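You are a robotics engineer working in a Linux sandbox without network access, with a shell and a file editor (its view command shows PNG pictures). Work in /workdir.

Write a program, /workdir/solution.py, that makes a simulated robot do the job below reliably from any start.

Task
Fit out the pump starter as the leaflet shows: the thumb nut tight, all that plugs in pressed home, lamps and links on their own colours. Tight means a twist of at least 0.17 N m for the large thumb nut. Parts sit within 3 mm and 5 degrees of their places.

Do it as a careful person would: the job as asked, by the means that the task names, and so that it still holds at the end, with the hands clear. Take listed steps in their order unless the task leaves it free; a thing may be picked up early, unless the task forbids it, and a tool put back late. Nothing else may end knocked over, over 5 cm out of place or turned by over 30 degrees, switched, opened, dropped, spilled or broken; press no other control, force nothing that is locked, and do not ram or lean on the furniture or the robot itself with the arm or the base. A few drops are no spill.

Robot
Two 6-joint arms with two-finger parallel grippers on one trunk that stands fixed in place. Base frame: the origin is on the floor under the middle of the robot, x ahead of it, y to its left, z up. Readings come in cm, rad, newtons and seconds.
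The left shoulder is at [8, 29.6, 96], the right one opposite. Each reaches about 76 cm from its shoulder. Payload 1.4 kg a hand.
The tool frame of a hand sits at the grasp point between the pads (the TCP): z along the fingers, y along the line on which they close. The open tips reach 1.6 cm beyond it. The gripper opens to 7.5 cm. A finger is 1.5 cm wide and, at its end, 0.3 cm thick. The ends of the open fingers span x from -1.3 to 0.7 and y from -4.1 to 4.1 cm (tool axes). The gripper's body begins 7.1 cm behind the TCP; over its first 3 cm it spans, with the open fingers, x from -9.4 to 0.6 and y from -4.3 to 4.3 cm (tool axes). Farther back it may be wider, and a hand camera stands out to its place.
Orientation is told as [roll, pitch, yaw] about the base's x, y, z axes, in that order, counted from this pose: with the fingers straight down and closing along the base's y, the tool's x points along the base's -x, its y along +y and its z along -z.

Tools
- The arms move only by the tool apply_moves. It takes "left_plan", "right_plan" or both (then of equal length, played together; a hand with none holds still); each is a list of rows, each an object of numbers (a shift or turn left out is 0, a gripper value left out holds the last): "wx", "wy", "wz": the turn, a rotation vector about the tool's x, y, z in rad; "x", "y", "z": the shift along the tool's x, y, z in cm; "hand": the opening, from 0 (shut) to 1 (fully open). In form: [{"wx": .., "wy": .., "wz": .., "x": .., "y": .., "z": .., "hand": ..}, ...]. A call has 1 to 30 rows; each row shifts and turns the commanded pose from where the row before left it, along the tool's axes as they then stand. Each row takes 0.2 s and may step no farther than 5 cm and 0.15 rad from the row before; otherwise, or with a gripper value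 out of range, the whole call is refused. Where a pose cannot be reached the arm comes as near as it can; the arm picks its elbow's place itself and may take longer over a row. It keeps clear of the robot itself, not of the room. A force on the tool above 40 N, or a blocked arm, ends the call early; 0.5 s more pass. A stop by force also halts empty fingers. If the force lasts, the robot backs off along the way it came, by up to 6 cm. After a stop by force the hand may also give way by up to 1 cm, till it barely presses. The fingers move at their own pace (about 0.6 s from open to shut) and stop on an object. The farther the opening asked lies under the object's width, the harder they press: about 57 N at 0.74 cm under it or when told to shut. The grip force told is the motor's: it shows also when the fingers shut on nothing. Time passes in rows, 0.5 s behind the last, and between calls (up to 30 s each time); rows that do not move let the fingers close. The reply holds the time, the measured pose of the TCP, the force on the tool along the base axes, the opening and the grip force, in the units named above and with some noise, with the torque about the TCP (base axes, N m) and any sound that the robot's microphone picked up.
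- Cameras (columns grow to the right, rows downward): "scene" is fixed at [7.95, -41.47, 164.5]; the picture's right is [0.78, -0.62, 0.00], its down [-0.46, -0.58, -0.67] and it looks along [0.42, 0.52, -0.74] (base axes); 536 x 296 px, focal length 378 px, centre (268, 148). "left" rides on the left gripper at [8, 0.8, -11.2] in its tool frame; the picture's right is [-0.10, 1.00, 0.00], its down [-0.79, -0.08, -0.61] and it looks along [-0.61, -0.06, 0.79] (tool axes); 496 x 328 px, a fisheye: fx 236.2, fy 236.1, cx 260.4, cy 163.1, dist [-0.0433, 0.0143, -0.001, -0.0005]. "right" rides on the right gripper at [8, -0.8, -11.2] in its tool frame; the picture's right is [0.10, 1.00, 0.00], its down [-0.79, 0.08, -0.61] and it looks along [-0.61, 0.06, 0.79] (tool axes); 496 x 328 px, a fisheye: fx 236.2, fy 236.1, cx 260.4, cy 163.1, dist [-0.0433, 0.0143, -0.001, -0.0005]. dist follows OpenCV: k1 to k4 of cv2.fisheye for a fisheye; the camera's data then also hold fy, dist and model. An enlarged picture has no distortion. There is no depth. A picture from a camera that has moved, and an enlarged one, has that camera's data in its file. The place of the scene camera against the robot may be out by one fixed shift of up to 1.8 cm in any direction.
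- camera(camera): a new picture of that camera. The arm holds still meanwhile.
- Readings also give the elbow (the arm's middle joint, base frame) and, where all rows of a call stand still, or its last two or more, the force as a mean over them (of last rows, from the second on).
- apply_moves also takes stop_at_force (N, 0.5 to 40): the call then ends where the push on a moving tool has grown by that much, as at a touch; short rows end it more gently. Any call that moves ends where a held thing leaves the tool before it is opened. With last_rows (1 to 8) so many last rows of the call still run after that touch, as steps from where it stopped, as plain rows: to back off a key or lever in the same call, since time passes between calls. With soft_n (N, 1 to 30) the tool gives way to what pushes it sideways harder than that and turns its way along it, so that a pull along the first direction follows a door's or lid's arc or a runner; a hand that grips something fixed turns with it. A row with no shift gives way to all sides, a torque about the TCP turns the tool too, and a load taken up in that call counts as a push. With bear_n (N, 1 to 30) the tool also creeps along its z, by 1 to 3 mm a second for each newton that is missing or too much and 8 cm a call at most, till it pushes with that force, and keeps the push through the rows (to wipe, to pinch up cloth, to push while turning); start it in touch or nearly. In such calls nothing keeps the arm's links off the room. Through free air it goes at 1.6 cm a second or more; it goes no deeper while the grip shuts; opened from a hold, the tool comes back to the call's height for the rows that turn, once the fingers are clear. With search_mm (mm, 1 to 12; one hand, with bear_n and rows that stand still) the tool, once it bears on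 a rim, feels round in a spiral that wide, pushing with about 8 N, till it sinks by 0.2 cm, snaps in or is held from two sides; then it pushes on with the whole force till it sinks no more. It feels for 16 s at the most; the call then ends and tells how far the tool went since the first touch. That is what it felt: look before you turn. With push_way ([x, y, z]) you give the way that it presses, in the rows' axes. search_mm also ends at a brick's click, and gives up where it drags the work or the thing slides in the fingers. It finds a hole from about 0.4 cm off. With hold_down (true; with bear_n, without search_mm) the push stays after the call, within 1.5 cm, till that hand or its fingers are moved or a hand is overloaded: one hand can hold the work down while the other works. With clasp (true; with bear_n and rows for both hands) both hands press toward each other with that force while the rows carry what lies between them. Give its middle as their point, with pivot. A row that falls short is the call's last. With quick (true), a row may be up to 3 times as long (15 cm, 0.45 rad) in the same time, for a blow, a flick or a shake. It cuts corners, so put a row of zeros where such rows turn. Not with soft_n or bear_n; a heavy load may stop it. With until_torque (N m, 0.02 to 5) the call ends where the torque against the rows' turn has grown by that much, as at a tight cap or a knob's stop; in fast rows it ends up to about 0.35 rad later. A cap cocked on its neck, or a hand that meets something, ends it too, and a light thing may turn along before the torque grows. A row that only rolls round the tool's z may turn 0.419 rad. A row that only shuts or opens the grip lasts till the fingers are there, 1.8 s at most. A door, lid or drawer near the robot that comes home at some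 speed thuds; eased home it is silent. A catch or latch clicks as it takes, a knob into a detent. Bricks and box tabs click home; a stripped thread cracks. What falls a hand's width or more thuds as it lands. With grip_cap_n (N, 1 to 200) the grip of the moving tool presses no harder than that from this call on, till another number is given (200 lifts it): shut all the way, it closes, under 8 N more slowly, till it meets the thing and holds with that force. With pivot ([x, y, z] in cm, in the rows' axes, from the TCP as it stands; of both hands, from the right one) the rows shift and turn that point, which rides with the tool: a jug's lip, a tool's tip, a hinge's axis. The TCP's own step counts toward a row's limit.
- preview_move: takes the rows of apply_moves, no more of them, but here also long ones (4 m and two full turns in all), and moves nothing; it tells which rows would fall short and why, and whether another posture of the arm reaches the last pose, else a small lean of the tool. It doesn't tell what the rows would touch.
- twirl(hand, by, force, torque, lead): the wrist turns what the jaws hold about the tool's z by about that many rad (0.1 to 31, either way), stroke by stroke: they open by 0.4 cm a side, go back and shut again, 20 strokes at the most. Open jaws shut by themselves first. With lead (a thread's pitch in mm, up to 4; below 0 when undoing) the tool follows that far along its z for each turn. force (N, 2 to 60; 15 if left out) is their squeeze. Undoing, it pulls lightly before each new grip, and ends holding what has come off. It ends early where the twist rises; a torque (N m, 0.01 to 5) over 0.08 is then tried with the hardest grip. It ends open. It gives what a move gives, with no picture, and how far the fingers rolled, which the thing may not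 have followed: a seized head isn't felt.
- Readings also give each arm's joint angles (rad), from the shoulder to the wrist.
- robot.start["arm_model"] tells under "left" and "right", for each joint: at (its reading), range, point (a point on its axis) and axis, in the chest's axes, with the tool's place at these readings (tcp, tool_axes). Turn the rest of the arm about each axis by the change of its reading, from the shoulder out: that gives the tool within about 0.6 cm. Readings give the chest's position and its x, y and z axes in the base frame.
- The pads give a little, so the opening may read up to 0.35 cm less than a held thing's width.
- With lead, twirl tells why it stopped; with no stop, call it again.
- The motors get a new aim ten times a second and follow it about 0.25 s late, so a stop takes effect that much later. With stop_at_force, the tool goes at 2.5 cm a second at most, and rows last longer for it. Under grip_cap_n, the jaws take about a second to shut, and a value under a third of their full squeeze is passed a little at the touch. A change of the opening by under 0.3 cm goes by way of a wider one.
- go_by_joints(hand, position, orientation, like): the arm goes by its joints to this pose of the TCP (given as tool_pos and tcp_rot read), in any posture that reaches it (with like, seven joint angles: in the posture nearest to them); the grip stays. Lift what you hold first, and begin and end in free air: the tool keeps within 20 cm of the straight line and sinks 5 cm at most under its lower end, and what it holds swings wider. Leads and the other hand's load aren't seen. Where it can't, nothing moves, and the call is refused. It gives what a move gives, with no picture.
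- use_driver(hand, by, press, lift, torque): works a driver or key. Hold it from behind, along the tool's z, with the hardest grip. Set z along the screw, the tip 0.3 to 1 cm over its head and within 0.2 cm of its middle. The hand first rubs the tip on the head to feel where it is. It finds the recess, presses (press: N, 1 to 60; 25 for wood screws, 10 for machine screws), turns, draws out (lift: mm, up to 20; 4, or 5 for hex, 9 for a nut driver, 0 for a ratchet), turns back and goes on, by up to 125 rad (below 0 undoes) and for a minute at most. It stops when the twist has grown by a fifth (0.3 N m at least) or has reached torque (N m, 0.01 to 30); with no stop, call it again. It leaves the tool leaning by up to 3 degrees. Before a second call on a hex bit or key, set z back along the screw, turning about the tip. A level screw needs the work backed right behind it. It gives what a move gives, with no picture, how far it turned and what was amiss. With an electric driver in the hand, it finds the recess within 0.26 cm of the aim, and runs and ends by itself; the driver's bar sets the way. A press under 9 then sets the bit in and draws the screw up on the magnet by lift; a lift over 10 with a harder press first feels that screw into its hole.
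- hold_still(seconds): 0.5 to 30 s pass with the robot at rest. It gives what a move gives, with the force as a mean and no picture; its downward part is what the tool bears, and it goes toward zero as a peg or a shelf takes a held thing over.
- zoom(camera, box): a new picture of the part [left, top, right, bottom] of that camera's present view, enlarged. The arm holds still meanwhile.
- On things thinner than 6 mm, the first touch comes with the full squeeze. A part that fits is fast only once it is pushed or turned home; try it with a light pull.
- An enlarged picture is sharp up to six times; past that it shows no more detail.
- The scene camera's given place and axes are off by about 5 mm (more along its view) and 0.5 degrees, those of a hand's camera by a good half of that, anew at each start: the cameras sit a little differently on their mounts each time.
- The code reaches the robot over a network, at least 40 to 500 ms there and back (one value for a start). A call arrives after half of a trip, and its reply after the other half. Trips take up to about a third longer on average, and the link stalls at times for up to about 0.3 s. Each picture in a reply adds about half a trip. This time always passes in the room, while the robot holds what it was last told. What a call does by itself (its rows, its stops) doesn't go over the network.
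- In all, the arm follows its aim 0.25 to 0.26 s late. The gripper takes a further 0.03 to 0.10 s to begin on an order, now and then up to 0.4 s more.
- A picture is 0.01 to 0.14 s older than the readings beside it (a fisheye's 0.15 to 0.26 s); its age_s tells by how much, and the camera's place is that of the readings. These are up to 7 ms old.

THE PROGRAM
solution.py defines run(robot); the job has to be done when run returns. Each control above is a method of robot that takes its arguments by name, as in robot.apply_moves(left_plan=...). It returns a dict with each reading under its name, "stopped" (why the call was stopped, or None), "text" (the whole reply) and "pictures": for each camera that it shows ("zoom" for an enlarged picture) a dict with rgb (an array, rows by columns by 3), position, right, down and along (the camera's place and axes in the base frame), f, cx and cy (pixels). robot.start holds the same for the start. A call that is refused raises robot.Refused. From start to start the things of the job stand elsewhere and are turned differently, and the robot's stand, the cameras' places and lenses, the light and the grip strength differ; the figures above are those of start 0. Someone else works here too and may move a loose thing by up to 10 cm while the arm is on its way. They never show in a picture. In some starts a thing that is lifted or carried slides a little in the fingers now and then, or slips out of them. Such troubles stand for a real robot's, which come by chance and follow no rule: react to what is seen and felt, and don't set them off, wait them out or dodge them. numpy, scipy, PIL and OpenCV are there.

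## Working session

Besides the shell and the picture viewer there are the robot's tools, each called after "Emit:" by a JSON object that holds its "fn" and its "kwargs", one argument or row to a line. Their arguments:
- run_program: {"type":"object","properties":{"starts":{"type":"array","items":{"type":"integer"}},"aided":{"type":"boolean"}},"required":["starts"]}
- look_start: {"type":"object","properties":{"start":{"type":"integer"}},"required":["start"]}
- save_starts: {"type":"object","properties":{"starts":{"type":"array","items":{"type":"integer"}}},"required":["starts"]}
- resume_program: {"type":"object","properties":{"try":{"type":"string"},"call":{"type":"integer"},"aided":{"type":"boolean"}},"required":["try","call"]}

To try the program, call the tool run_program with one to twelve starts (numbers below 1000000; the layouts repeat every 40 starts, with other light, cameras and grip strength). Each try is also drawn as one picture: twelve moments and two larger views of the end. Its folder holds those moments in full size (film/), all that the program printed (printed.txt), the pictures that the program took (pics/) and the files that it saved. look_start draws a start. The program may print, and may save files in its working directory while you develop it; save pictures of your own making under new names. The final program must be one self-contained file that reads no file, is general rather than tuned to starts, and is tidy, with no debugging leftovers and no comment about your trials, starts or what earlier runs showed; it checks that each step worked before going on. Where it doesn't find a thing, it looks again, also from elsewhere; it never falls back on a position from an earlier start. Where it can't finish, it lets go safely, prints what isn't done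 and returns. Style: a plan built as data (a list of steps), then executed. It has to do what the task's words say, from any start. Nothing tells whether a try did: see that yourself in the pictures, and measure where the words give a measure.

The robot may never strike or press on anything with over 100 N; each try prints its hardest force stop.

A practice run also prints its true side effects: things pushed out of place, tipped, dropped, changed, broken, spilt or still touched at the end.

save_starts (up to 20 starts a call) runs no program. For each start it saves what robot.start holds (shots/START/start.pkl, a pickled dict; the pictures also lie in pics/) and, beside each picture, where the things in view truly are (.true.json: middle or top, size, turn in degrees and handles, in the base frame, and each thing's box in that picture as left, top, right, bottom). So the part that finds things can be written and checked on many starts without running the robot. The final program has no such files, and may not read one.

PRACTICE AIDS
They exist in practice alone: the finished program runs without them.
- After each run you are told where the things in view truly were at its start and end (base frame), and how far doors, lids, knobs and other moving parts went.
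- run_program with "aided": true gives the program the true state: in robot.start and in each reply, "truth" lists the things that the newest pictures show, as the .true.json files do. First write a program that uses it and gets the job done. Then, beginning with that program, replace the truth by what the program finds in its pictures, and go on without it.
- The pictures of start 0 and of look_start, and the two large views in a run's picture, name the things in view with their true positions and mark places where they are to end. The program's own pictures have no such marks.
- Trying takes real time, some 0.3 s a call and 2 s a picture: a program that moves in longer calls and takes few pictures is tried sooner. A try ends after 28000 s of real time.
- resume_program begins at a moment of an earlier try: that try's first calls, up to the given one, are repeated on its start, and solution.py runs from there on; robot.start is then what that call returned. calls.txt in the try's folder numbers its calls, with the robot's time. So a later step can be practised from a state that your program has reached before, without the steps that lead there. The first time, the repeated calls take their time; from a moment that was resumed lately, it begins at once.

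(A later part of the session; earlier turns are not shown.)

```bash
cd /workdir; cat src/i_job.py src/j_run.py
```

```text
# ---------------------------------------------------------------- handling the parts

LOOKOUT_HEIGHT, LOOKOUT_PITCH = 12.0, 22 * DEG
GIVE = 0.045
ATTEMPTS = 8
NUT_OPENING, LIGHT_GRIP, MOST_STROKES = 4.2, 20, 45
FREE_TWIST, SAFE_TWIST = 0.1, 0.25
NEAR_MISSES = [(0, 0), (-0.17, 0), (0.17, 0), (0, 0), (-0.1, 0.13), (0.1, -0.13), (-0.32, 0), (0.32, 0),
               (-0.1, -0.13), (0.1, 0.13)]


def top_of(thing):
    return points_of(thing.body, thing.pose)[:, 2].max()


def grip_doubt(part, shift, angle):
    """The covariance of a held part that may have slid by so much between the pads."""
    return doubt_about(inv(part.local), shift * np.array([1, 0.2, 1]), angle * np.array([0.1, 1, 0.1]))


class Fitter(Bench):
    """Takes the parts from where they lie to where they belong."""

    def __init__(self, robot):
        super().__init__(robot)
        self.unfound = frozenset()
        self.mishaps = (Trouble, robot.Refused, ValueError, cv2.error)

    def travel(self, hand, target):
        """Takes the hand to a pose by a free way, with the other one parked."""
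        for other in self.hands.values():
            if other is not hand and not other.parked:
                self.park(other)
        self.go(hand, target)

    def go(self, hand, target):
        held = self.riders(hand)
        loads = [carry(part.local, skin(self.assembly(part), 0.8)) for part in held]
        probes = np.concatenate([PROBES] + [np.c_[load, np.tile([1, 0, 0], (len(load), 1))] for load in loads])
        if hand.follow(find_path(hand, self.terrain(), target, probes, any(map(self.riders, held)))):
            raise Trouble("the hand was stopped on its way")

    def park(self, hand):
        self.go(hand, pose(tool_rotation(0, 12 * DEG), hand.arm.base + [21, 0, 5]))
        hand.parked = True

    def survey(self, part=None, least=0):
        """Visits lookouts, at least so many, until this part and whatever has newly gone missing are found."""
        for count, (side, x, y, yaw) in enumerate(LOOKOUTS):
            if count >= least and set(self.missing()) <= self.unfound and (part is None or part.pose is not None):
                return
            hand = self.hands[side]
            self.travel(hand, pose(tool_rotation(yaw * DEG, LOOKOUT_PITCH), (x, y, hand.arm.base[2] + LOOKOUT_HEIGHT)))
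            if hand.mount is hand.told_mount:
                hand.find_mount()
            self.take_stock(hand)
        self.unfound = frozenset(self.missing())
        if self.board.pose is None:
            raise Trouble("the board is nowhere to be seen")
        if part is not None and part.pose is None:
            self.lose(part)
            raise Trouble("it is nowhere to be seen")

    def bare_places(self, part, rests, count):
        """For each way of resting, the best few poses on the table before the board that have room for the part."""
        middle = carry(self.board.pose, (-12, 0, 0))
        grid = np.stack(np.meshgrid(np.arange(-9, 5, 1.0), np.arange(-24, 25, 1.0), [0]), -1).reshape(-1, 3) + middle
        bare = (self.terrain(part).layers[..., 0] < self.level + 0.1) & (self.table_area() > 0)
        room, places = cv2.distanceTransform(bare.astype(np.uint8), cv2.DIST_L2, 3) * CELL, []
        for rest in rests:
            rooms, spots = room[cells_of(grid[:, None] + carry(rest, skin(part.body, 1.5)))].min(1), []
            for index in np.argsort(0.15 * norm(grid - middle, axis=1) - np.minimum(rooms, 5)):
                if len(spots) < count and rooms[index] > 1 and all(norm(grid[index] - spot) > 5 for spot in spots):
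                    spots.append(grid[index])
            places += [upright(*spot) @ rest for spot in spots]
        return places

    def stopovers(self, part):
        """Poses in which the part may be left for a moment: on bare table, or laid across two empty sockets."""
        if part.is_base:
            return []
        places = self.bare_places(part, lying_poses(part, STEADY, 8), 1 if is_long(part) else 3)
        empty = [other.seat[:3, 3] for other in self.things.values()
                 if is_long(part) and isinstance(other, Part) and other.is_plug and not other.home]
        return places + [self.board.pose @ upright(*(a + b) / 2, math.atan2(a[0] - b[0], b[1] - a[1]))
                         for a, b in itertools.permutations(empty, 2) if b[1] > a[1] and norm(a - b) < 5.5]

    def route(self, part, goals=None):
        """The planner of the part's way to one of the goals, or else to its seat."""
        goals = goals or [Stop(self.board.pose @ part.seat, part.travel, 0.0, True)]
        return Route(part, self.hands, self.terrain(part), goals, self.stopovers(part))

    def measure(self, hand, picture, part, shift, angle):
        """Fits a part that lies about where it did; returns the fit's quality and the pose, level as before if that fits."""
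        room, others = pose(part.pose[:3, :3].T), self.surroundings(hand, part)
        doubt, wider = doubt_about(room, shift, angle), [(doubt_about(room, 0.55, 12 * DEG), 0.7, 0.15)]
        fit, upset = fit_warily(picture, part.body, inv(hand.camera) @ part.pose, doubt, wider, others)
        LOG("measure", part.name, round(fit.quality, 2), fit.count, upset, difference(part.pose, hand.camera @ fit.pose))  # DEV
        SHOW([picture], part.body, fit, others, part.name)  # DEV
        seen = hand.camera @ fit.pose
        return fit.quality, seen if upset else levelled(seen, raised(part.pose, seen[2, 3] - part.pose[2, 3])), upset

    def locate(self, hand, picture, part):
        """Measures a part that rests on another thing; tells whether it is there, or gives None if it may be hidden."""
        if not self.prominence(hand, picture, part):
            return None
        quality, seen, upset = self.measure(hand, picture, part, [0.3, 0.3, 0.1], np.array([1, 1, 5]) * DEG)
        if quality > GOOD_FIT:
            part.local = inv(part.holder.pose) @ (seen if upset else levelled(seen, part.pose))
        return bool(quality > GOOD_FIT)

    def pinpoint(self, hand, part):
        """Measures the part from close above, together with what it lies on."""
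        picture = hand.look_round(part, 4.0)
        found = self.track(hand, picture, part.holder or part)
        located = self.locate(hand, picture, part) if part.holder else None
        if not (found if located is None else located):
            raise Trouble("it is not where it was")

    def holds(self, part):
        return abs(part.holder.width - part.held_width) < 0.5

    def feel_grip(self, part):
        if not self.holds(part):
            raise Trouble("it has slipped from its hold")

    def inspect_grip(self, part, picture=None):
        """Measures how the part sits between the fingers, closely if need be; tells by how much it has slid.

        The fingers shade the part and mirror in it, so its tints do not count here.
        """
        self.feel_grip(part)
        hand, before, body = part.holder, part.local, self.assembly(part)
        guess, others = inv(hand.mount) @ before, self.surroundings(hand, part)
        doubt, fit, slid = part.doubt + grip_doubt(part, 0.02, 0.3 * DEG), None, False
        if picture:
            picture.least_tint = 0
            fit = fit_surely(picture, body, guess, doubt, others, FINE)
        if not fit or fit.quality < 0.72:
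            picture = hand.look_round(part, 0.8)
            picture.least_tint = 0
            down = np.r_[before[:3, :3].T @ (hand.pose[2, :3] * [1, 0, 1]), 0, 0, 0]
            sagged = 0.6 ** 2 * np.outer(down, down) + grip_doubt(part, 0.06, 2 * DEG)
            wider = [(sagged, 0.88, 0.1), (sagged + grip_doubt(part, 0.35, 14 * DEG), 0.62, 0.17)]
            fit, slid = fit_warily(picture, body, guess, doubt, wider, others, FINE)
        LOG("grip", part.name, round(fit.quality, 2), fit.count, slid, difference(before, hand.mount @ fit.pose))  # DEV
        SHOW([picture], body, fit, others, "grip")  # DEV
        if fit.quality > 0.45:
            part.local = hand.mount @ fit.pose
            part.doubt = fit.doubt + slid * grip_doubt(part, 0.1, 2 * DEG)
        change = difference(before, part.local)
        return norm(change[:3]) + 2 * norm(change[3:])

    def sight(self, part, closely=False):
        """Measures the held part against what lies under it; tells by how much it has slid in the fingers."""
        self.feel_grip(part)
        hand, base = part.holder, self.nearest_base(part.pose)
        picture = hand.look_round(part, 5.5)
        if not self.track(hand, picture, base):
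            self.track(hand, hand.look_round(base, 0), base, 1.5)
        return self.inspect_grip(part, None if closely else picture)

    def approach(self, part, goals):
        """Brings a hand over the part, planning anew until the plan agrees with what the hand sees there."""
        route = move = planned = None
        for count in range(6):
            self.survey(part)
            if count < 2 or not near(part.pose, planned, 1.0, 8 * DEG):
                route, planned = self.route(part, goals), part.pose
                move = route.taking()
                LOG("taking", part.name, move.cost, move.hand.side, len(route.stops), route.margin, six_of(part.pose @ move.stance))  # DEV
            hand, tool = move.hand, part.pose @ move.stance
            view = within_reach(hand, raised(tool, top_of(part) + 5.5 - tool[2, 3]))
            if count and near(hand.pose, view, 3.5, 25 * DEG):
                return route, move
            self.travel(hand, view)
            hand.open_to(FULL_OPENING)
            picture = hand.look_round(part, 11.0)
            self.review(hand, picture)
            if part.holder and part.pose is not None and self.locate(hand, picture, part) is False:
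                self.lose(part)
                self.search_astray(hand, picture, part)
        raise Trouble("it does not stay in one place")

    def take(self, part, move):
        hand = move.hand

        def stance(height):
            return backed(part.pose @ move.stance, height)

        if part.origin is None:
            part.origin = part.pose
        hand.open_to(min(move.opening + 0.25, FULL_OPENING))
        hover = max(top_of(part) + 2.2 - stance(0)[2, 3], 1.2)
        hand.settle(stance(hover), 0.3, 0.7, 2 * DEG)
        self.pinpoint(hand, part)
        hand.settle(stance(hover), 0.25, 0.7, 2 * DEG)
        hand.move(stance(0.9), 0.7)
        hand.settle(stance(0.5), 0.25, 0.5, 2 * DEG)
        self.pinpoint(hand, part)
        hand.settle(stance(0), 0.1, 0.1, 1 * DEG)
        LOG("settled", difference(stance(0), hand.pose))  # DEV
        if not near(hand.pose, stance(0), 0.45, 5 * DEG):
            raise Trouble("the fingers do not get round it")
        start = hand.pose
        hand.open_to(0)
        LOG("closed", hand.width, move.width, hand.reply[hand.side + "_grip_force"], difference(start, hand.pose))  # DEV
        if abs(hand.width - move.width + 0.1) > 0.5:
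            raise Trouble("the fingers did not close on it")
        part.last_rest, part.held_width, part.snapped = part.pose, hand.width, False
        part.holder, part.local = hand, inv(start) @ part.last_rest @ move.swivel
        loose = 3 if is_long(part) else 1
        part.doubt = doubt_about(inv(part.local), 0.08 * loose, 0.7 * DEG * loose)
        if part.astray:
            part.doubt += grip_doubt(part, 0.25, 5 * DEG)
        hand.swing(0.15, 0.01)
        for _ in range(2):
            if hand.pose[2, 3] < start[2, 3] + 1.5:
                hand.move(raised(start, 3.0), 0.4)
        LOG("lifted", difference(start, hand.pose))  # DEV
        if hand.pose[2, 3] < start[2, 3] + 0.5 and self.holds(part):
            hand.move(start)
            self.release(part, part.last_rest)
            raise Trouble("it does not come away")
        self.inspect_grip(part)

    def bring(self, part, route):
        """Carries the held part to just above its next stop; returns that stop and the part's pose there."""
        for _ in range(3):
            stop, place = route.placing()
            self.travel(part.holder, raised(place, stop.lift + 2) @ inv(part.local))
            if self.sight(part) < 0.3:
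                break
        return stop, place

    def lower(self, part, place, height):
        """Lines the part up over its place and lowers it to this height; returns the aim's lead in free air."""
        hand = part.holder

        def entry(above):
            return upright(*(-above * hand.shoulder_way())) @ raised(place, height) @ inv(part.local)

        hand.settle(entry(0.6), 0.15, 0.25, 1.5 * DEG)
        self.sight(part, True)
        hand.settle(entry(0.3), 0.07, 0.15, 0.8 * DEG)
        LOG("lined up", difference(place, part.pose))  # DEV
        lead = difference(hand.read, hand.aim)
        hand.swing(place[2, 3] + height - 0.12 - part.pose[2, 3], 0.007)
        LOG("lowered", difference(place, part.pose))  # DEV
        return lead

    def press(self, part, place, lead, force):
        """Presses the part down along the line to its place; returns how far aside and how high it still is."""
        self.feel_grip(part)
        hand = part.holder
        base = offset_by(hand.reading_for(raised(place, part.pose[2, 3] - place[2, 3]) @ inv(part.local)), lead)
        hand.bear(base, (hand.read @ part.local)[:3, 3], -force * UP)
        LOG("press", force, difference(place, part.pose), hand.force, hand.reply[hand.side + "_torque"])  # DEV
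        error = difference(place, part.pose)
        return norm(error[:2]), error[2]

    def release(self, part, frame):
        """Lets go of the part, which then lies at this pose, and lifts the hand clear of it."""
        hand = part.holder
        hand.open_to(hand.width + 1.2)
        self.lodge(part, frame)
        start = hand.pose
        hand.swing(0.15, 0.01)
        hand.move(backed(start, 1.3), 0.6)
        hand.move(backed(start, max(top_of(part) + 3.5 - start[2, 3], 2.0)), 0.6)

    def lay(self, part, place):
        """Leaves the part at a stopover."""
        lead = self.lower(part, place, 0.05)
        self.press(part, place, lead, 2)
        part.holder.ease(lead)
        self.release(part, levelled(part.pose, place))

    def push(self, part, place, lead, forces, deep_enough):
        """Presses the part ever harder while it finds its way in, till it snaps home or sticks; then eases off."""
        hand = part.holder
        snaps = hand.snaps
        for force in forces:
            aside, height = self.press(part, place, lead, force)
            blocked = height > part.travel - 0.35 and (aside > 0.45 or force > 7 and height > part.travel - 0.15)
            if blocked or aside > 0.9 or height + GIVE * force < deep_enough - 0.35 or hand.snaps > snaps:
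                break
        hand.ease(lead)
        part.snapped = hand.snaps > snaps

    def regrip(self, part, frame):
        """Lets the part stand free at this pose for a moment, so that it straightens, and holds it again."""
        hand = part.holder
        hand.open_to(hand.width + 0.8)
        hand.rest()
        hand.open_to(0)
        part.local = inv(hand.pose) @ frame
        part.doubt = doubt_about(inv(part.local), 0.15, 1.5 * DEG)

    def insert(self, part, place, forces, deep_enough):
        """Sets the held part into its seat; returns the aim's lead.

        After a miss it tries beside the place, mostly along the line of sight, where the camera judges worst.
        """
        hand = part.holder
        sight = unit((hand.camera - place)[:3, 3] * [1, 1, 0])
        for along, across in NEAR_MISSES:
            aim = pose(place=along * sight + across * np.cross(UP, sight)) @ place
            lead = self.lower(part, aim, part.travel - 0.05)
            self.push(part, aim, lead, forces, deep_enough)
            self.sight(part)
            error = difference(place, part.pose)
            LOG("at", error, part.snapped)  # DEV
            inside = error[2] < deep_enough and norm(error[:2]) < 0.9
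            if inside and part.is_plug and not part.snapped:
                self.regrip(part, raised(place, 0.2))
                self.push(part, place, lead, forces, deep_enough)
                LOG("regripped", part.snapped)  # DEV
            if part.snapped if part.is_plug else inside:
                return lead
            part.doubt = part.doubt + grip_doubt(part, 0.1, 2 * DEG)
            hand.swing(0.2, 0.01)
            hand.move(raised(hand.pose, max(part.travel + 0.6 - error[2], 0.2)), 0.4)
        raise Trouble("it does not go into its place")

    def deliver(self, part, goals=None):
        """Takes the part, by way of stopovers if need be, to just above a goal or its seat; returns its pose there."""
        for _ in range(6):
            if is_carried(part):
                route = self.route(part, goals)
            else:
                route, move = self.approach(part, goals)
                self.take(part, move)
                CHECK(self, "held")  # DEV
            stop, place = self.bring(part, route)
            if stop.is_goal:
                return place
            self.lay(part, place)
            CHECK(self, "laid")  # DEV
        raise Trouble("no grasp leads to its place")

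    def relocate(self, part, places, cost_of):
        """Sets the part down at the one of these poses for which the move and the given cost are least."""
        if not places:
            raise Trouble("the table has no room for it")
        place = self.deliver(part, [Stop(place, 0.0, cost_of(place), True) for place in places])
        hand = part.holder
        self.lay(part, place)
        self.pinpoint(hand, part)
        if not near(part.pose, place, 1.2, math.pi if part.is_round else 12 * DEG):
            raise Trouble("it does not stand where it should")

    def make_way(self, part):
        """Sets aside a loose part that makes this one much harder to take."""
        def cost(*without):
            route = Route(part, self.hands, self.terrain(part, *without), [])
            return route.cost_from(part.pose, route.grasps.costs)

        hindered = 0 if is_carried(part) or part.holder is self.board else cost()
        for other in self.known(part):
            if hindered > 5 and other.holder is None and not other.is_base and cost(other) < hindered - 2:
                LOG("make way", part.name, other.name, hindered, cost(other))  # DEV
                places = self.bare_places(other, lying_poses(other, STEADY, 4) if other.astray else yaws(1), 6)
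                return self.relocate(other, places, lambda place: 0.1 * max(25 - norm((place - part.pose)[:2, 3]), 0))

    def is_over_seat(self, part, height):
        """Tells whether the part lies on the board in line with its seat, and no higher above it than this."""
        if part.holder is not self.board:
            return False
        error = inv(part.seat) @ part.local
        turned = abs(math.remainder(math.atan2(error[1, 0], error[0, 0]), 2 * math.pi / part.folds))
        return norm(error[:2, 3]) < 0.3 and error[2, 3] < height and max(turned, norm(error[:2, 2])) < 7 * DEG

    def confirm(self, hand, part, height):
        """Measures the part in its seat, from a second place if in doubt; raises Trouble if it is not seated."""
        expected = part.local
        for last in (False, True):
            part.local = expected
            picture = hand.look_round(part, 4.0)
            self.track(hand, picture, self.board)
            quality, seen, _ = self.measure(hand, picture, part, [0.1, 0.1, 0.3], 2 * DEG)
            part.local = inv(self.board.pose) @ seen
            LOG("confirm", part.name, quality, six_of(inv(part.seat) @ part.local))  # DEV
            if quality > 0.4 and self.is_over_seat(part, height):
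                return
            if not last:
                hand.rise(3.0)
        if quality <= 0.4:
            self.lose(part)
        raise Trouble("it does not sit in its place")

    def set_in(self, part, forces, deep_enough):
        if not self.is_over_seat(part, 0.25) or part.is_plug and not part.snapped:
            self.insert(part, self.deliver(part), forces, deep_enough)
            hand = part.holder
            self.release(part, self.board.pose @ part.seat)
            self.confirm(hand, part, 0.25)
        part.local, part.home = part.seat, True

    def stand(self, part):
        """Sets a capacitor down in its cup."""
        self.set_in(part, (1.5, 3, 5, 7.5, 10), 0.5)

    def cover(self, part):
        """Lays the strap over the studs."""
        self.set_in(part, (1.5, 3, 5, 7.5), 0.8)

    def plug(self, part):
        """Presses a part into its socket till it snaps home."""
        self.set_in(part, (2, 4, 8, 12, 16, 20, 25, 30), 0.4)

    def fetch(self, rest):
        """Brings the rest before the board, unless a hand can take the strap from there straight to the studs."""
        strap = self.things["strap"]
        route = self.route(strap)
        onward = route.onward()
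        onward[onward > onward.min() + 2] = np.inf

        def cost_of(place):
            route.terrain = self.terrain(strap, rest, extra=[Thing(rest.name, rest.body, None, place)])
            return min(route.cost_from(place @ strap.local, onward), 20)

        if strap.holder is rest and (is_carried(rest) or cost_of(rest.pose) > 10):
            self.relocate(rest, self.bare_places(rest, yaws(18), 3), cost_of)
        elif is_carried(rest):
            self.put_back(rest)

    def put_back(self, rest):
        """Returns the rest to where it stood, or close by if that is much easier to reach."""
        terrain, outline = self.terrain(rest), skin(rest.body, 0.8)

        def cost_of(place):
            crowded = (terrain.layers[cells_of(carry(place, outline))].max(0) > self.level + 0.3).sum()
            return 0.4 * norm((place - rest.origin)[:2, 3]) + crowded ** 2

        if is_carried(rest) or rest.origin is not None and not near(rest.pose, rest.origin, 3.5, 15 * DEG):
            shifts = [(0, 0), *ring_of(0, 0, 1.2, 8), *ring_of(0, 0, 2.5, 8)]
            self.relocate(rest, [upright(*shift) @ rest.origin for shift in shifts], cost_of)

    def start_thread(self, nut):
        """Sets the nut on its stud and gives it its first turn."""
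        self.deliver(nut)
        hand, seat = nut.holder, self.board.pose @ nut.seat
        stroke = best_stroke(hand, self.terrain(nut), seat, present_grasp(nut), 0)
        LOG("first stroke", stroke.cost, len(stroke.places))  # DEV
        self.travel(hand, raised(stroke.places[0], nut.travel + 1.5) @ inv(nut.local))
        self.sight(nut)
        lead = self.insert(nut, stroke.places[0], (1.5, 3, 5), nut.travel - 0.17)
        height = difference(seat, nut.pose)[2]
        hand.wring([raised(place, height) @ inv(nut.local) for place in stroke.places], lead, 4)
        hand.ease(lead)
        self.release(nut, raised(seat, height))

    def gauge(self, hand, nut):
        """Measures how high the nut stands on its stud."""
        self.confirm(hand, nut, nut.travel + 0.2)
        height = nut.local[2, 3] - nut.seat[2, 3]
        nut.local = raised(nut.seat, height)
        return height

    def screw(self, nut):
        """Runs the nut down its thread stroke by stroke, till the twist shows that it is tight."""
        if not self.is_over_seat(nut, nut.travel + 0.2):
            self.start_thread(nut)
            CHECK(self, "threaded")  # DEV
        seat, terrain = self.board.pose @ nut.seat, self.terrain(nut)
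        _, hand, grasp, places = min((best_stroke(hand, terrain, seat, grasps_of(nut), 1) for hand in self.hands.values()),
                                     key=lambda stroke: stroke.cost)
        LOG("strokes", hand.side, len(places), six_of(grasp))  # DEV

        def tools(rise=0.0):
            return raised(places, nut.local[2, 3] - nut.seat[2, 3] + rise) @ grasp

        hand.open_to(NUT_OPENING)
        self.travel(hand, tools(2.0)[0])
        heights, twists = [], []
        for count in range(MOST_STROKES):
            if count % 3 == 0:
                hand.settle(tools()[0], 0.25, 0.3, 2 * DEG)
                heights.append(self.gauge(hand, nut))
            hand.settle(tools()[0], 0.15, 0.2, 2 * DEG)
            lead = difference(hand.read, hand.aim)
            hand.open_to(0, 200 if count > 5 else LIGHT_GRIP)
            if abs(hand.width - nut.pinches[0].width) > 0.4:
                raise Trouble("the fingers did not close on it")
            not_caught = len(heights) > 3 and heights[-1] > max(heights[0] - 0.08, 0.4)
            twists += [hand.wring(third, lead, 4 if not_caught else 0) for third in np.split(tools()[1:], 3)]
            LOG("stroke", count, hand.width, hand.reply[hand.side + "_grip_force"], twists[-3:])  # DEV
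            hand.open_to(NUT_OPENING)
            if min(twists[-2:]) - min(np.median(twists), FREE_TWIST) > SAFE_TWIST:
                hand.ease(lead)
                hand.rise(3.0)
                if self.gauge(hand, nut) > 0.2:
                    raise Trouble("it sticks on its thread")
                nut.home = True
                return
            hand.follow([tools(0.7)[-1], tools(0.8)[len(places) // 2], tools(0.6)[0]])
        raise Trouble("it does not get tight")

    def shed(self, part):
        """Lets go of the held part just above bare table, however it sits in the fingers."""
        hand, points, tools = part.holder, points_of(part.body, part.local), []
        for rotation in (hand.pose[:3, :3], tool_rotation(0, 15 * DEG)):
            depth = -(points @ rotation[2]).min() if self.holds(part) else norm(points, axis=1).max()
            tools += [pose(rotation, place[:3, 3] + (max(depth, FINGER_END) + 0.4) * UP)
                      for place in self.bare_places(part, [pose(rotation @ part.local[:3, :3])], 3)]
        if not tools:
            raise Trouble("the table has no room for it")
        tool = tools[np.argmin(strain(hand, np.array(tools)))]
        self.travel(hand, raised(tool, 2.0))
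        hand.settle(tool, 0.5, 0.3, 5 * DEG)
        hand.open_to(FULL_OPENING)
        self.lose(part)
        hand.rise(8.0)

    def recover(self, keep):
        """After a mishap: frees and lifts the hand at work, which may keep this part, and looks for what has got away."""
        for hand in self.hands.values():
            if hand.parked or hand.pose[2, 3] > hand.arm.base[2] + 6 and not self.riders(hand):
                continue
            hand.rest()
            self.shunned.append(hand.pose)
            for part in self.riders(hand) if hand.width < 0.25 else ():
                self.lose(part)
            if not self.riders(hand):
                hand.open_to(hand.width + 1.5)
            hand.rise(4.0)
            for part in self.riders(hand):
                if part is not keep or not self.holds(part):
                    self.shed(part)
            if set(self.missing()) - self.unfound and not self.riders(hand):
                hand.open_to(FULL_OPENING)
                self.review(hand, hand.look_at(np.r_[hand.pose[:2, 3], self.level], 14.0))

    def carry_out(self, step):
        """Does one step of the plan, with a few fresh starts if need be; every third begins with a new grasp."""
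        part, self.shunned = self.things[step.part], []
        for attempt in range(ATTEMPTS):
            try:
                if attempt:
                    self.recover(keep=part if attempt % 3 else None)
                self.survey(part, least=2 if attempt in (3, 6) else 0)
                self.make_way(part)
                return step.action(self, part)
            except self.mishaps as trouble:
                print(f"{part.name}: {trouble}")
                LOG("" if isinstance(trouble, Trouble) else traceback.format_exc())  # DEV
                LOG("TROUBLE", part.name, trouble)  # DEV
                CHECK(self, "trouble")  # DEV
        self.recover(keep=None)
        raise Trouble(f"the {part.name} could not be fitted")

# ---------------------------------------------------------------- the plan

Step = namedtuple("Step", "action part")
PLAN = [
    Step(Fitter.stand, "run capacitor"),
    Step(Fitter.stand, "start capacitor"),
    Step(Fitter.fetch, "strap rest"),
    Step(Fitter.cover, "strap"),
    Step(Fitter.put_back, "strap rest"),
    Step(Fitter.screw, "thumb nut"),
    Step(Fitter.plug, "first fuse carrier"),
    Step(Fitter.plug, "second fuse carrier"),
    Step(Fitter.plug, "first relay"),
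    Step(Fitter.plug, "second relay"),
    Step(Fitter.plug, "green lamp"),
    Step(Fitter.plug, "yellow lamp"),
    Step(Fitter.plug, "red lamp"),
    Step(Fitter.plug, "blue link"),
    Step(Fitter.plug, "yellow link"),
    Step(Fitter.plug, "red link"),
]


def run(robot):
    fitter, to_do = Fitter(robot), list(PLAN)
    try:
        fitter.survey(least=4)
        while to_do:
            fitter.carry_out(to_do[0])
            to_do.pop(0)
            CHECK(fitter, "done")  # DEV
    except fitter.mishaps as trouble:
        print(f"Giving up ({trouble}). Not done: " + ", ".join(step.part for step in to_do))
    for hand in fitter.hands.values():
        with contextlib.suppress(*fitter.mishaps):
            fitter.park(hand)
```

```bash
cd /workdir; ls -lt | head -14; cat e5.py | head -60; echo ----; cat t19.py | head -60; echo ----; cat x3.py x0.py x1.py x2.py; ls runs | tail -12
```

```text
total 624
-rw-r--r--  1 agent agent    533 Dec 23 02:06 t19.py
-rw-r--r--  1 agent agent    716 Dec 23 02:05 t18.py
-rw-r--r--  1 agent agent   1411 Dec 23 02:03 t15.py
-rw-r--r--  1 agent agent  10962 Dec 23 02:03 e4.py
-rw-r--r--  1 agent agent   4930 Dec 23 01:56 e3.py
-rw-r--r--  1 agent agent   5330 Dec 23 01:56 devpre.py
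-rwxr-xr-x  1 agent agent    284 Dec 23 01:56 L
-rw-r--r--  1 agent agent    748 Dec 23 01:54 t17.py
drwxr-xr-x 71 agent agent   4096 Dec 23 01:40 runs
-rw-r--r--  1 agent agent 118047 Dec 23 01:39 solution.py
-rw-r--r--  1 agent agent     30 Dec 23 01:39 x2.py
-rw-r--r--  1 agent agent    538 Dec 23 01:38 rl.py
-rw-r--r--  1 agent agent   1197 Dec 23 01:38 e2.py
from ed import *
sub('i_job.py','norm(error[:2, 3]) < 0.25 and','norm(error[:2, 3]) < 0.3 and')
sub('i_job.py','''        LOG("lifted", difference(start, hand.pose))  # DEV
''','''        LOG("lifted", difference(start, hand.pose))  # DEV
        if hand.pose[2, 3] < start[2, 3] + 0.5 and self.holds(part):
            hand.move(start)
            self.release(part, part.last_rest)
            raise Trouble("it does not come away")
''')
----
from t15 import *
import rl
def blockers(b,tag):
    rest=b.things['strap rest']; out=[]
    base=rest.pinches
    for extra in ([],[Pinch((x,y,z),LEFT,0.82,(0.1,0.25)) for x in (-1.95,-1.8) for z in (1.3,1.45) for y in(-1.7,1.7)]):
        rest.pinches=base+extra; grasps_of.cache_clear()
        r=Route(rest,b.hands,b.terrain(rest),[]); r.margin=.2; out.append(round(float(r.cost_from(rest.pose,r.grasps.costs)),1))
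    print(tag,out)
for i in (17,19,30,33,27,2,24,9,16): blockers(fitter_of(i),i)
blockers(rl.state(24,97,141),97)
----
def body(r):
    f=restore(r,'/workdir/runs/018_start7/state_0567.pkl'); p=f.things['thumb nut']; h=f.hands['left']
    seat=f.board.pose@p.seat; rad=math.atan2(*(seat[:3,3]-h.arm.base)[[1,0]])
    R=tool_rotation(0,55*DEG); grasp=pose(R,np.array([0,0,1.05])-R[:,2]*(FINGER_END-.42))
    ht=.1
    tool=lambda a,ht:raised(seat,ht)@upright(0,0,0,rad+a*DEG)@grasp
    for k,cap in enumerate([20]*7+[10,14,20,28,40,57]):
        h.play([{'hand':4.2/7.5}],grip_cap_n=cap)
        h.follow([tool(-40,ht+.7),tool(0,ht+.8),tool(45,ht+.6)])
        p.holder,p.local=f.board,raised(p.seat,ht)
        h.settle(tool(45,ht),.2,.2,2*DEG)
        if k%2==0:
            pc=h.look_at(*ball_of(p,5.5)); f.track(h,pc,f.board)
            fit=f.fit(h,pc,p,p.pose,[.03,.03,.15],.3*DEG); e=difference(seat,h.camera@fit.pose); LOG('nut',fit.quality,e[:3]); ht=e[2]
            h.settle(tool(45,ht),.12,.15,1.5*DEG)
        lead=difference(h.read,h.aim)
        h.open_to(0); T=[]
        for a in (30,15,0,-15,-30,-45):
            aims=[offset_by(h.reading_for(tool(b,ht-.025*(45-b)/90)),lead) for b in np.linspace(a+15,a,4)[1:]]
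            h.aim_at(aims)
            T+=[round(h.reply['left_torque'][2],2),round(difference(tool(a,ht),h.pose)[5],3)]
        LOG('stroke',k,cap,h.width,h.reply['left_grip_force'],[float(t) for t in T],h.force,difference(tool(-45,ht),h.pose)[:3])
        ht=max(ht-.025,0)
        if k in(2,6): CHECK(f,'s')
run=dev_run(body)
run=dev_run(run)
def body(r):
    seed=int(abs(r.start['left_tool_pos'][0]*1000+r.start['right_tool_pos'][1]*77))
    rng=np.random.default_rng(seed); f=Fitter(r); f.survey(least=4)
    follow=Hand.follow; armed=[False]
    def slipping(hand,route):
        if armed[0] and f.riders(hand):
            armed[0]=False
            tools=[t for pair in zip([hand.pose,*route],route) for t in between(*pair,1.0,0.12)]
            k=int(rng.uniform(0,1)*len(tools)); follow(hand,[t for t in tools[:k+1][::3]]+[tools[k]])
            LOG('DROP',f.riders(hand)[0].name,f.riders(hand)[0].pose[:3,3].round(1))
            hand.open_to(hand.width+1.5); hand.rest(); hand.open_to(0); return 'slipped'
        return follow(hand,route)
    Hand.follow=slipping
    groups=[[0,1],[4,5],[6,7],[8,9,10],[11,12,13]]
    for g in rng.permutation(5)[:4]:
        step=PLAN[rng.choice(groups[g])]; armed[0]=True
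        try: f.carry_out(step); print(step.part,'ok')
        except Trouble as t: print(step.part,'FAILED'); f.things[step.part].holder=f.things[step.part].local=None; f.things.pop(step.part)
        CHECK(f,'done')
    for h in f.hands.values(): f.park(h)
run=dev_run(body)
del PLAN[5:]
run=dev_run(run)
023_start52
023_start80
023_start82
023_start85
024_start100
024_start104
024_start114
024_start87
024_start88
024_start89
024_start91
024_start97
```

```bash
cd /workdir; cat src/g_bench.py src/f_hand.py
```

```text
# ---------------------------------------------------------------- what is where

CELL = 0.2
GRID_ORIGIN = np.array([5.0, -60.0])
GRID_SHAPE = (500, 600)
GOOD_FIT = 0.5
SHAKY, STEADY = 12 * DEG, 18 * DEG
LOOKOUTS = [("left", 34, 20, 0), ("right", 34, -10, 0), ("left", 38, 26, 15), ("right", 40, -16, -5),
            ("left", 40, 12, -12), ("right", 38, -4, 15), ("left", 30, 16, 0), ("right", 30, -14, -15)]


def cells_of(points):
    cells = ((points[..., :2] - GRID_ORIGIN) / CELL + 0.5).astype(np.int32)
    return np.clip(cells[..., 0], 0, GRID_SHAPE[0] - 1), np.clip(cells[..., 1], 0, GRID_SHAPE[1] - 1)


def disc(radius):
    size = 2 * round(radius / CELL) + 1
    return cv2.getStructuringElement(cv2.MORPH_ELLIPSE, (size, size))


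def opened(cells, radius):
    """The cells without their specks and slivers."""
    return cv2.morphologyEx(cells.astype(np.uint8), cv2.MORPH_OPEN, disc(radius))


def levelled(frame, like):
    """The frame set down the way that `like` rests, keeping its own place and heading."""
    change = frame[:3, :3] @ like[:3, :3].T
    heading = math.atan2(change[1, 0] - change[0, 1], change[0, 0] + change[1, 1])
    return pose(turn([0, 0, heading]) @ like[:3, :3], np.r_[frame[:2, 3], like[2, 3]])


def points_of(body, frame):
    return carry(frame, np.concatenate([solid.points for solid in body.solids]))


def ball_of(body, frame, margin):
    """The middle of a body at this pose, and a radius that takes it in with a margin."""
    points = points_of(body, frame)
    middle = (points.min(0) + points.max(0)) / 2
    return middle, norm(points - middle, axis=1).max() + margin


def is_carried(thing):
    return thing.holder is not None and (isinstance(thing.holder, Hand) or is_carried(thing.holder))


class Bench:
    """The things on the table as last seen, and the ways of seeing them."""

    def __init__(self, robot):
        self.things = make_kit()
        self.board = self.things["board"]
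        self.hands = {side: Hand(robot, side) for side in ("left", "right")}
        self.table_votes = np.full(GRID_SHAPE, -1, np.float32)
        self.ground = np.zeros(GRID_SHAPE, np.float32)
        self.shunned = []

    @property
    def level(self):
        return self.board.local[2, 3]

    def riders(self, thing):
        return [other for other in self.things.values() if other.holder is thing]

    def assembly(self, thing):
        return joined(thing.body, *(moved(rider.body, rider.local) for rider in self.riders(thing)))

    def known(self, without=None):
        """The things whose places are known, less one of them and what lies on that."""
        return [thing for thing in self.things.values()
                if thing.pose is not None and (without is None or without not in (thing, thing.holder))]

    def terrain(self, *without, extra=()):
        standing = [thing for thing in self.known() if thing not in without and not is_carried(thing)]
        return Terrain(self.ground, standing + list(extra), self.shunned)

    def nearest_base(self, frame):
        """The board, block or rest that is nearest to being under this pose."""
        spot = np.r_[frame[:2, 3], self.level + 0.65]
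        return min((thing for thing in self.known() if thing.is_base and not is_carried(thing)),
                   key=lambda base: base.body.solids[0].gap(carry(inv(base.pose), spot)))

    def lodge(self, part, frame):
        """Notes that a part lies at this pose: flat on the table, or else on the nearest base."""
        flat = any(norm(frame[2, 2:] - raised(rest, self.level)[2, 2:]) < 0.05 for rest in resting_poses(part, SHAKY))
        part.holder = None if flat else self.nearest_base(frame)
        part.local = frame if flat else inv(part.holder.pose) @ frame

    def lose(self, part):
        """Notes that a part may now lie anywhere, and any way up."""
        if not isinstance(part.holder, Hand) and part.pose is not None:
            part.last_rest = part.pose
        part.holder = part.local = None
        part.astray, part.set_down = True, spins(part.folds)

    def surroundings(self, hand, without):
        """Whatever else the hand's camera may see, with poses in the camera frame."""
        cam_room = inv(hand.camera)
        return [(thing.body, cam_room @ thing.pose) for thing in self.known(without)] + hand.gripper_view()

    def fit(self, hand, picture, thing, guess, shift, angle, strides=COARSE):
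        """Fits a thing, with all that is on it, near a pose in the room; the doubts count along the room's axes."""
        doubt = doubt_about(pose(guess[:3, :3].T), shift, angle)
        return fit_surely(picture, self.assembly(thing), inv(hand.camera) @ guess, doubt,
                          self.surroundings(hand, thing), strides)

    def accept(self, hand, thing, fit, like, expected=False):
        """Places a thing that rests like the given pose, and learns from it where the hand truly is."""
        seen = levelled(hand.camera @ fit.pose, like)
        change = difference(seen, like)
        expected = expected and norm(change[:2]) < 2.5 and abs(change[5]) < 6 * DEG
        shift, yaw = (5.0, 1.0) if not expected else (0.0, 0.0) if thing is self.board else (0.5, 3 * DEG)
        doubt = 4 * fit.doubt + doubt_about(pose(seen[:3, :3].T), [shift, shift, 0.03], [0.1 * DEG, 0.1 * DEG, yaw])
        lever = adjoint(hand.mount @ fit.pose)
        hand.errors.learn(hand.read, (like if expected else seen) @ inv(hand.mount @ fit.pose), lever @ doubt @ lever.T)
        if shift:
            thing.local = levelled(hand.camera @ fit.pose, like)

    def track(self, hand, picture, thing, shift=0.6, angle=2 * DEG):
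        """Measures a thing that stands about where it was; tells whether it is there."""
        for strides in (COARSE, (16, 12, 8) + COARSE):
            fit = self.fit(hand, picture, thing, thing.local, [shift, shift, 0.6 * shift], [angle, angle, 2 * angle], strides)
            LOG("track", hand.side, thing.name, round(fit.quality, 2), fit.count, difference(thing.local, hand.camera @ fit.pose))  # DEV
            SHOW([picture], self.assembly(thing), fit, self.surroundings(hand, thing), thing.name)  # DEV
            if fit.quality > GOOD_FIT and fit.count > 12:
                self.accept(hand, thing, fit, thing.local, True)
                return True
            shift *= 2
        return False

    def prominence(self, hand, picture, thing):
        """How many samples of a thing's edges should show in the picture; none if most of it is out of sight."""
        body, frame = self.assembly(thing), inv(hand.camera) @ thing.pose
        count = len(visible_edges(picture, body, frame, self.surroundings(hand, thing)).points)
        whole = len(body_edges(body, inv(frame)[:3, 3], 7.0 / picture.f).points)
        return count if count > 20 and count > min(0.6 * whole, 0.15 * whole + 90) else 0

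    def review(self, hand, picture):
        """Measures again all that should show in the picture, and looks for what is not where it was."""
        placed = [thing for thing in self.things.values() if thing.holder is None and thing.local is not None]
        for count, thing in sorted(((self.prominence(hand, picture, t), t) for t in placed), key=lambda item: -item[0]):
            if count and not self.track(hand, picture, thing) and thing is not self.board:
                thing.local = None
        for thing in self.missing():
            (self.search_astray if thing.astray else self.search)(hand, picture, thing)

    def missing(self):
        return [thing for thing in self.things.values() if thing.holder is None and thing.local is None]

    def search(self, hand, picture, thing):
        """Looks for an upright thing anywhere on the table in one picture; tells whether it was found."""
        body = self.assembly(thing)
        hidden = covered(picture, self.surroundings(hand, thing), 0.15)
        rests = yaws(1 if thing.is_round else int(18 + 3.5 * radius_of(body)))
        unsure = not hand.errors.sightings
        levels = [self.level] if self.board.local is not None else hand.arm.base[2] - np.arange(13, 32, 6)
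        guesses = [guess for level in levels
                   for guess in search_ground(picture, hand.camera, body, rests, lambda _: level, hidden, hidden)]
        guesses = sorted(guesses, key=lambda guess: -guess[0])[:4]
        shift, angle = (2.5, 5 * DEG) if unsure else ([1, 1, 0.3], np.array([0.7, 0.7, 8]) * DEG)
        fits = [(self.fit(hand, picture, thing, guess, shift, angle, (4, 3, 2, 2, 1, 1)), score, guess)
                for score, guess in guesses if score > 0.5]
        LOG("search", hand.side, thing.name, [(round(float(s), 2), round(float(f.quality), 2), f.count, g[:3, 3].round(1).tolist()) for f, s, g in fits])  # DEV
        fits = [entry for entry in fits if entry[0].quality > GOOD_FIT and entry[0].count > 8]
        if not fits:
            return False
        fit, _, guess = max(fits, key=lambda entry: entry[0].quality + entry[1])
        if thing.name == "strap rest" and guess[0, 0] < 0:
            fit, guess = fit._replace(pose=fit.pose @ yaws(2)[1]), guess @ yaws(2)[1]
        SHOW([picture], body, fit, self.surroundings(hand, thing), thing.name)  # DEV
        if self.board.local is None:
            seen = hand.pose @ hand.mount @ fit.pose
            tilt = turn_vector(levelled(seen, guess)[:3, :3] @ seen[:3, :3].T)
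            seen = offset_by(hand.pose, np.r_[0, 0, 0, tilt]) @ hand.mount @ fit.pose
            guess = raised(guess, seen[2, 3] - guess[2, 3])
            thing.local = levelled(seen, guess)
        if thing is self.board and unsure:
            lever = adjoint(hand.mount @ fit.pose)
            hand.errors.learn(hand.read, thing.local @ inv(hand.mount @ fit.pose), 4 * lever @ fit.doubt @ lever.T)
        else:
            self.accept(hand, thing, fit, guess)
        return True

    def search_astray(self, hand, picture, part):
        """Looks for a part in any posture, on the table and on top of other things, with a close-up of each guess."""
        others, tops = self.surroundings(hand, part), self.terrain(part).layers[..., 1]
        alike = [(Body([solid for solid in body.solids if solid.colour in colours_of(part.body)]), frame)
                 for body, frame in others]
        rests = lying_poses(part, SHAKY, int(12 + 4 * radius_of(part.body)))
        found = search_ground(picture, hand.camera, part.body, rests, lambda places: tops[cells_of(places)],
                              covered(picture, alike + hand.gripper_view(), 0.15), covered(picture, others, 0.15), 6)
        guesses = [guess for score, guess in found if score > 0.5 and guess[2, 3] < self.level + 9]
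        guesses += [guess for guess in (part.last_rest, self.board.pose @ part.seat) if guess is not None]
        best, close_up, aimed_at = (0.6, None, None), None, np.full(3, np.inf)
        for guess in guesses:
            middle, radius = ball_of(part.body, guess, 2.5)
            if not picture.shows(picture.pixels(carry(inv(hand.camera), middle))):
                continue
            if norm(middle - aimed_at) > 2:
                close_up, aimed_at = hand.look_at(middle, radius), middle
            fit = self.fit(hand, close_up, part, guess, 0.5, 10 * DEG)
            LOG("astray", part.name, [round(float(s), 2) for s, g in found if g is guess], round(fit.quality, 2), fit.count, guess[:3, 3].round(1), guess[:3, 2].round(1), difference(guess, hand.camera @ fit.pose))  # DEV
            SHOW([close_up], part.body, fit, others, f"astray{len(LINES)}")  # DEV
            if fit.quality > best[0] and fit.count > 17:
                best = fit.quality, hand.camera @ fit.pose, guess
        _, seen, guess = best
        if seen is not None:
            self.lodge(part, levelled(seen, guess) if near(seen, levelled(seen, guess), 0.7, 12 * DEG) else seen)

    def balance(self, hand, picture):
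        """Sets the hand's colour gains by the table, which fills most of the upper part of a lookout's picture."""
        rgb = picture.smooth[:picture.size[1] // 2:3, ::3].reshape(-1, 3)
        features = colour_features(rgb) * [1, 1, 0.25]
        middle = np.median(features, 0)
        for _ in range(4):
            alike = norm(features - middle, axis=1) < 0.08
            middle = np.median(features[alike], 0) if alike.any() else middle
        hand.gain = TABLE_RGB / np.median(rgb[alike] if alike.any() else rgb, 0)
        picture.set_gain(hand.gain)

    def map_table(self, hand, picture):
        """Notes which cells show as table top or as known things, and which as something else."""
        grid = np.stack(np.meshgrid(*map(np.arange, GRID_SHAPE), indexing="ij"), -1) * CELL + GRID_ORIGIN
        pixels = picture.pixels(carry(inv(hand.camera), np.dstack([grid, np.full(GRID_SHAPE, self.level)])))
        things = [(thing.body, inv(hand.camera) @ thing.pose) for thing in self.known()]
        votes = sample(np.maximum(picture.material(TABLE, 2.0), covered(picture, things, 0.2)), pixels)
        self.table_votes = np.maximum(self.table_votes, np.where(picture.shows(pixels), votes, -1))
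        self.ground = self.level + self.strange_heights()

    def table_area(self):
        """The cells inside the outline of all that was seen as table top."""
        bare = opened(self.table_votes > 0.5, 1.0)
        outline = max(cv2.findContours(bare, cv2.RETR_EXTERNAL, cv2.CHAIN_APPROX_SIMPLE)[0], key=cv2.contourArea)
        return cv2.fillConvexPoly(np.zeros_like(bare), cv2.convexHull(outline), 1)

    def strange_heights(self):
        """How high unknown things may stand: as heaps on the table, as walls past its far and side edges."""
        strange, table = (self.table_votes >= 0) & (self.table_votes < 0.5), self.table_area()
        heaps = 2 * CELL * cv2.distanceTransform(opened(strange & (table > 0), 2.0), cv2.DIST_L2, 3)
        open_side = np.maximum.accumulate(cv2.dilate(table, disc(1.0))[::-1])[::-1]
        return np.maximum(np.minimum(heaps, 20), 80 * opened(strange & (open_side == 0), 1.5))

    def take_stock(self, hand):
        """From a lookout: measures the board and whatever else is in view."""
        picture = hand.look(np.array([0, -0.18, 1.0]), 120)
        if not hand.errors.sightings:
            self.balance(hand, picture)
            if not self.search(hand, picture, self.board):
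                return
        self.review(hand, picture)
        self.map_table(hand, picture)


# ---------------------------------------------------------------- one hand: moves and pictures

FULL_OPENING = 7.5
STEADY_REACH = 3.0
ROW_KEYS = ("x", "y", "z", "wx", "wy", "wz")


def row_of(six):
    return dict(zip(ROW_KEYS, map(float, six)))


class Hand:
    """Moves one tool by true poses, and takes pictures with its camera."""

    def __init__(self, robot, side):
        self.robot, self.side = robot, side
        self.arm = Arm(robot.start, side)
        self.errors = PoseErrors(self.arm)
        self.lens, self.snaps = robot.start["pictures"][side], 0
        self.note(robot.start)
        self.mount = self.told_mount = inv(self.read) @ camera_pose(self.lens)
        self.aim, self.gain = self.read, np.ones(3)
        self.parked = self.still = False

    def note(self, reply):
        self.reply = reply
        self.snaps += "snap" in reply["text"]
        self.read, self.width = read_pose(reply, self.side), reply[self.side + "_width"]

    @property
    def pose(self):
        return self.errors.true(self.read)

    @property
    def camera(self):
        return self.pose @ self.mount

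    @property  # DEV
    def force(self):  # DEV
        return np.array(self.reply.get(self.side + "_mean force", self.reply[self.side + "_force"]))  # DEV

    def reading_for(self, target):
        return self.errors.reads(target[None])[0]

    def play(self, rows, **options):
        """Plays rows, 30 to a call; returns why it was stopped, if it was."""
        self.parked = self.still = False
        if self.arm.slack(self.read[None])[0][0] < STEADY_REACH:
            rows = rows + [{}] * 3
        for first in range(0, len(rows), 30):
            self.note(self.robot.apply_moves(**{self.side + "_plan": rows[first:first + 30]}, **options))
            if self.reply["stopped"]:
                self.aim = self.read
                return self.reply["stopped"]
            for row in rows[first:first + 30]:
                self.aim = self.aim @ nudge([row.get(key, 0.0) for key in ROW_KEYS])
        return None

    def aim_at(self, aims, **options):
        aims = [step for pair in zip([self.aim, *aims], aims) for step in between(*pair, 4.0, 0.14)]
        return self.play([row_of(six_of(inv(pair[0]) @ pair[1])) for pair in zip([self.aim, *aims], aims)], **options)

    def shift(self, six, step=1.0, **options):
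        """Moves the aim by a shift and a rotation vector, both along the room's axes."""
        return self.aim_at(between(self.aim, offset_by(self.aim, six), step, 0.12), **options)

    def move(self, target, step=1.0, **options):
        return self.shift(difference(self.read, self.reading_for(target)), step, **options)

    def rise(self, height):
        """Goes straight up by this much, or as far as the arm reaches."""
        tools = np.array(between(self.read, raised(self.read, height), 0.5, 1.0))
        reachable = np.cumprod(np.minimum(*self.arm.slack(tools)) > 0).sum()
        self.shift(np.r_[0, 0, height * reachable / len(tools), 0, 0, 0], 0.6)

    def follow(self, route):
        """Passes through the poses, resting a moment at each so as not to cut the corners."""
        tools = [tool for pair in zip([self.pose, *route], route) for tool in between(*pair, 2.5, 0.12) + [pair[1]]]
        lead = difference(self.read, self.aim)
        return self.aim_at(offset_by(self.errors.reads(np.array(tools)), np.linspace(lead, 0 * lead, len(tools))))

    def settle(self, target, sideways=0.05, height=0.12, angle=0.6 * DEG, tries=12):
        """Creeps up on the target against the joints' friction; tells whether it got within the bounds."""
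        goal, start, asked = self.reading_for(target), self.read, np.zeros(6)
        for _ in range(tries):
            error = difference(self.read, goal)
            if norm(error[:2]) < sideways and abs(error[2]) < height and norm(error[3:]) < angle:
                return True
            if norm((asked - difference(start, self.read))[:3]) > 2.0:
                break
            step = error * (0.5 + 0.4 * min(1.0, norm(error[:3])))
            asked += step
            if self.shift(step):
                break
        return False

    def shoulder_way(self):
        """Where the tool goes for each cm that the shoulder alone lowers it."""
        way = self.arm.jacobians(self.read[None])[0][0, :3, 1]
        return way / -way[2]

    def swing(self, rise, step):
        """Rises or sinks by the shoulder alone, the other joints staying stuck, till it is there or is held up."""
        start, way = self.read[:3, 3], self.shoulder_way()
        for _ in range(8):
            gone = self.read[:3, 3] - start
            if gone[2] / rise >= 1 or rise < 0 and (gone + gone[2] * way)[:2] @ unit(start - self.arm.base)[:2] > 0.12:
                break
            self.aim_at([self.arm.bent(self.aim, np.array([0, -math.copysign(step, rise), 0, 0, 0, 0]))])

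    def bear(self, base, point, force, torque=(0, 0, 0)):
        """Aims so far beyond `base`, an aim that exerts nothing, that the tool pushes with this force."""
        aim = self.arm.bent(base, self.arm.give(self.read, point, force, torque))
        return self.aim_at(between(self.aim, aim, 1.2, 0.05))

    def ease(self, lead):
        """Stops pushing where the tool now is."""
        self.bear(offset_by(self.read, lead), self.read[:3, 3], 0 * UP)

    def wring(self, tools, lead, force):
        """Leads the tool through these poses, bearing down; returns the torque about the vertical at the end."""
        bases = offset_by(self.errors.reads(np.array(tools)), np.tile(lead, (len(tools), 1)))
        self.aim_at([self.arm.bent(base, self.arm.give(base, base[:3, 3], -force * UP)) for base in bases])
        return self.reply[self.side + "_torque"][2]

    def rest(self):
        """Waits till the arm has stopped swinging."""
        for _ in range(0 if self.still else 5):
            before = self.read
            self.note(self.robot.hold_still(seconds=0.5))
            self.still = norm(difference(before, self.read)[:3]) < 0.08
            if self.still:
                break

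    def open_to(self, width, squeeze=200):
        self.play([{"hand": float(np.clip(width / FULL_OPENING, 0, 1))}], grip_cap_n=squeeze)

    def look(self, point, half):
        """An enlarged picture about a point of the camera frame, `half` pixels of the lens to each side."""
        lens, sideways = self.lens, max(norm(point[:2]), 1e-6)
        angle = math.atan2(sideways, point[2])
        bent = angle * (1 + sum(k * angle ** (2 * n + 2) for n, k in enumerate(lens["dist"])))
        middle = np.array([lens["cx"], lens["cy"]]) + lens["f"] * bent * np.asarray(point[:2]) / sideways
        middle = np.clip(middle, half, np.array(lens["rgb"].shape[1::-1]) - half)
        box = [int(value) for value in np.r_[middle - half, middle + half]]
        self.rest()
        return Picture(self.robot.zoom(camera=self.side, box=box)["pictures"]["zoom"], self.gain)

    def look_at(self, place, radius):
        """A picture that takes in a ball of this radius about a place in the room."""
        point = carry(inv(self.camera), place)
        return self.look(point, np.clip(self.lens["f"] * math.atan2(radius, norm(point)), 45, 160))

    def look_round(self, thing, margin):
        return self.look_at(*ball_of(thing.body, thing.pose, margin))

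    def gripper_view(self):
        """The gripper's bodies with their poses in the camera frame."""
        return [(fingers_at(self.width), inv(self.mount)), (PALM, inv(self.mount))]

    def find_mount(self):
        """Measures from the fingertips how the camera really sits on the gripper."""
        doubt = doubt_about(self.mount, 0.3, 0.3 * DEG)
        for width, half in ((FULL_OPENING, 85), (3.0, 48)):
            self.open_to(width)
            picture = self.look(carry(inv(self.mount), (0, 0, 0.3)), half)
            fit = fit_pose(picture, fingers_at(self.width), inv(self.mount), doubt, strides=(8, 6, 4, 2, 1, 1))
            LOG("mount", self.side, round(fit.quality, 2), fit.count, six_of(inv(self.told_mount) @ inv(fit.pose)))  # DEV
            if fit.quality > 0.45:
                self.mount, doubt = inv(fit.pose), 4 * fit.doubt + doubt_about(np.eye(4), 0.02, 0.03 * DEG)
        self.open_to(FULL_OPENING)
```

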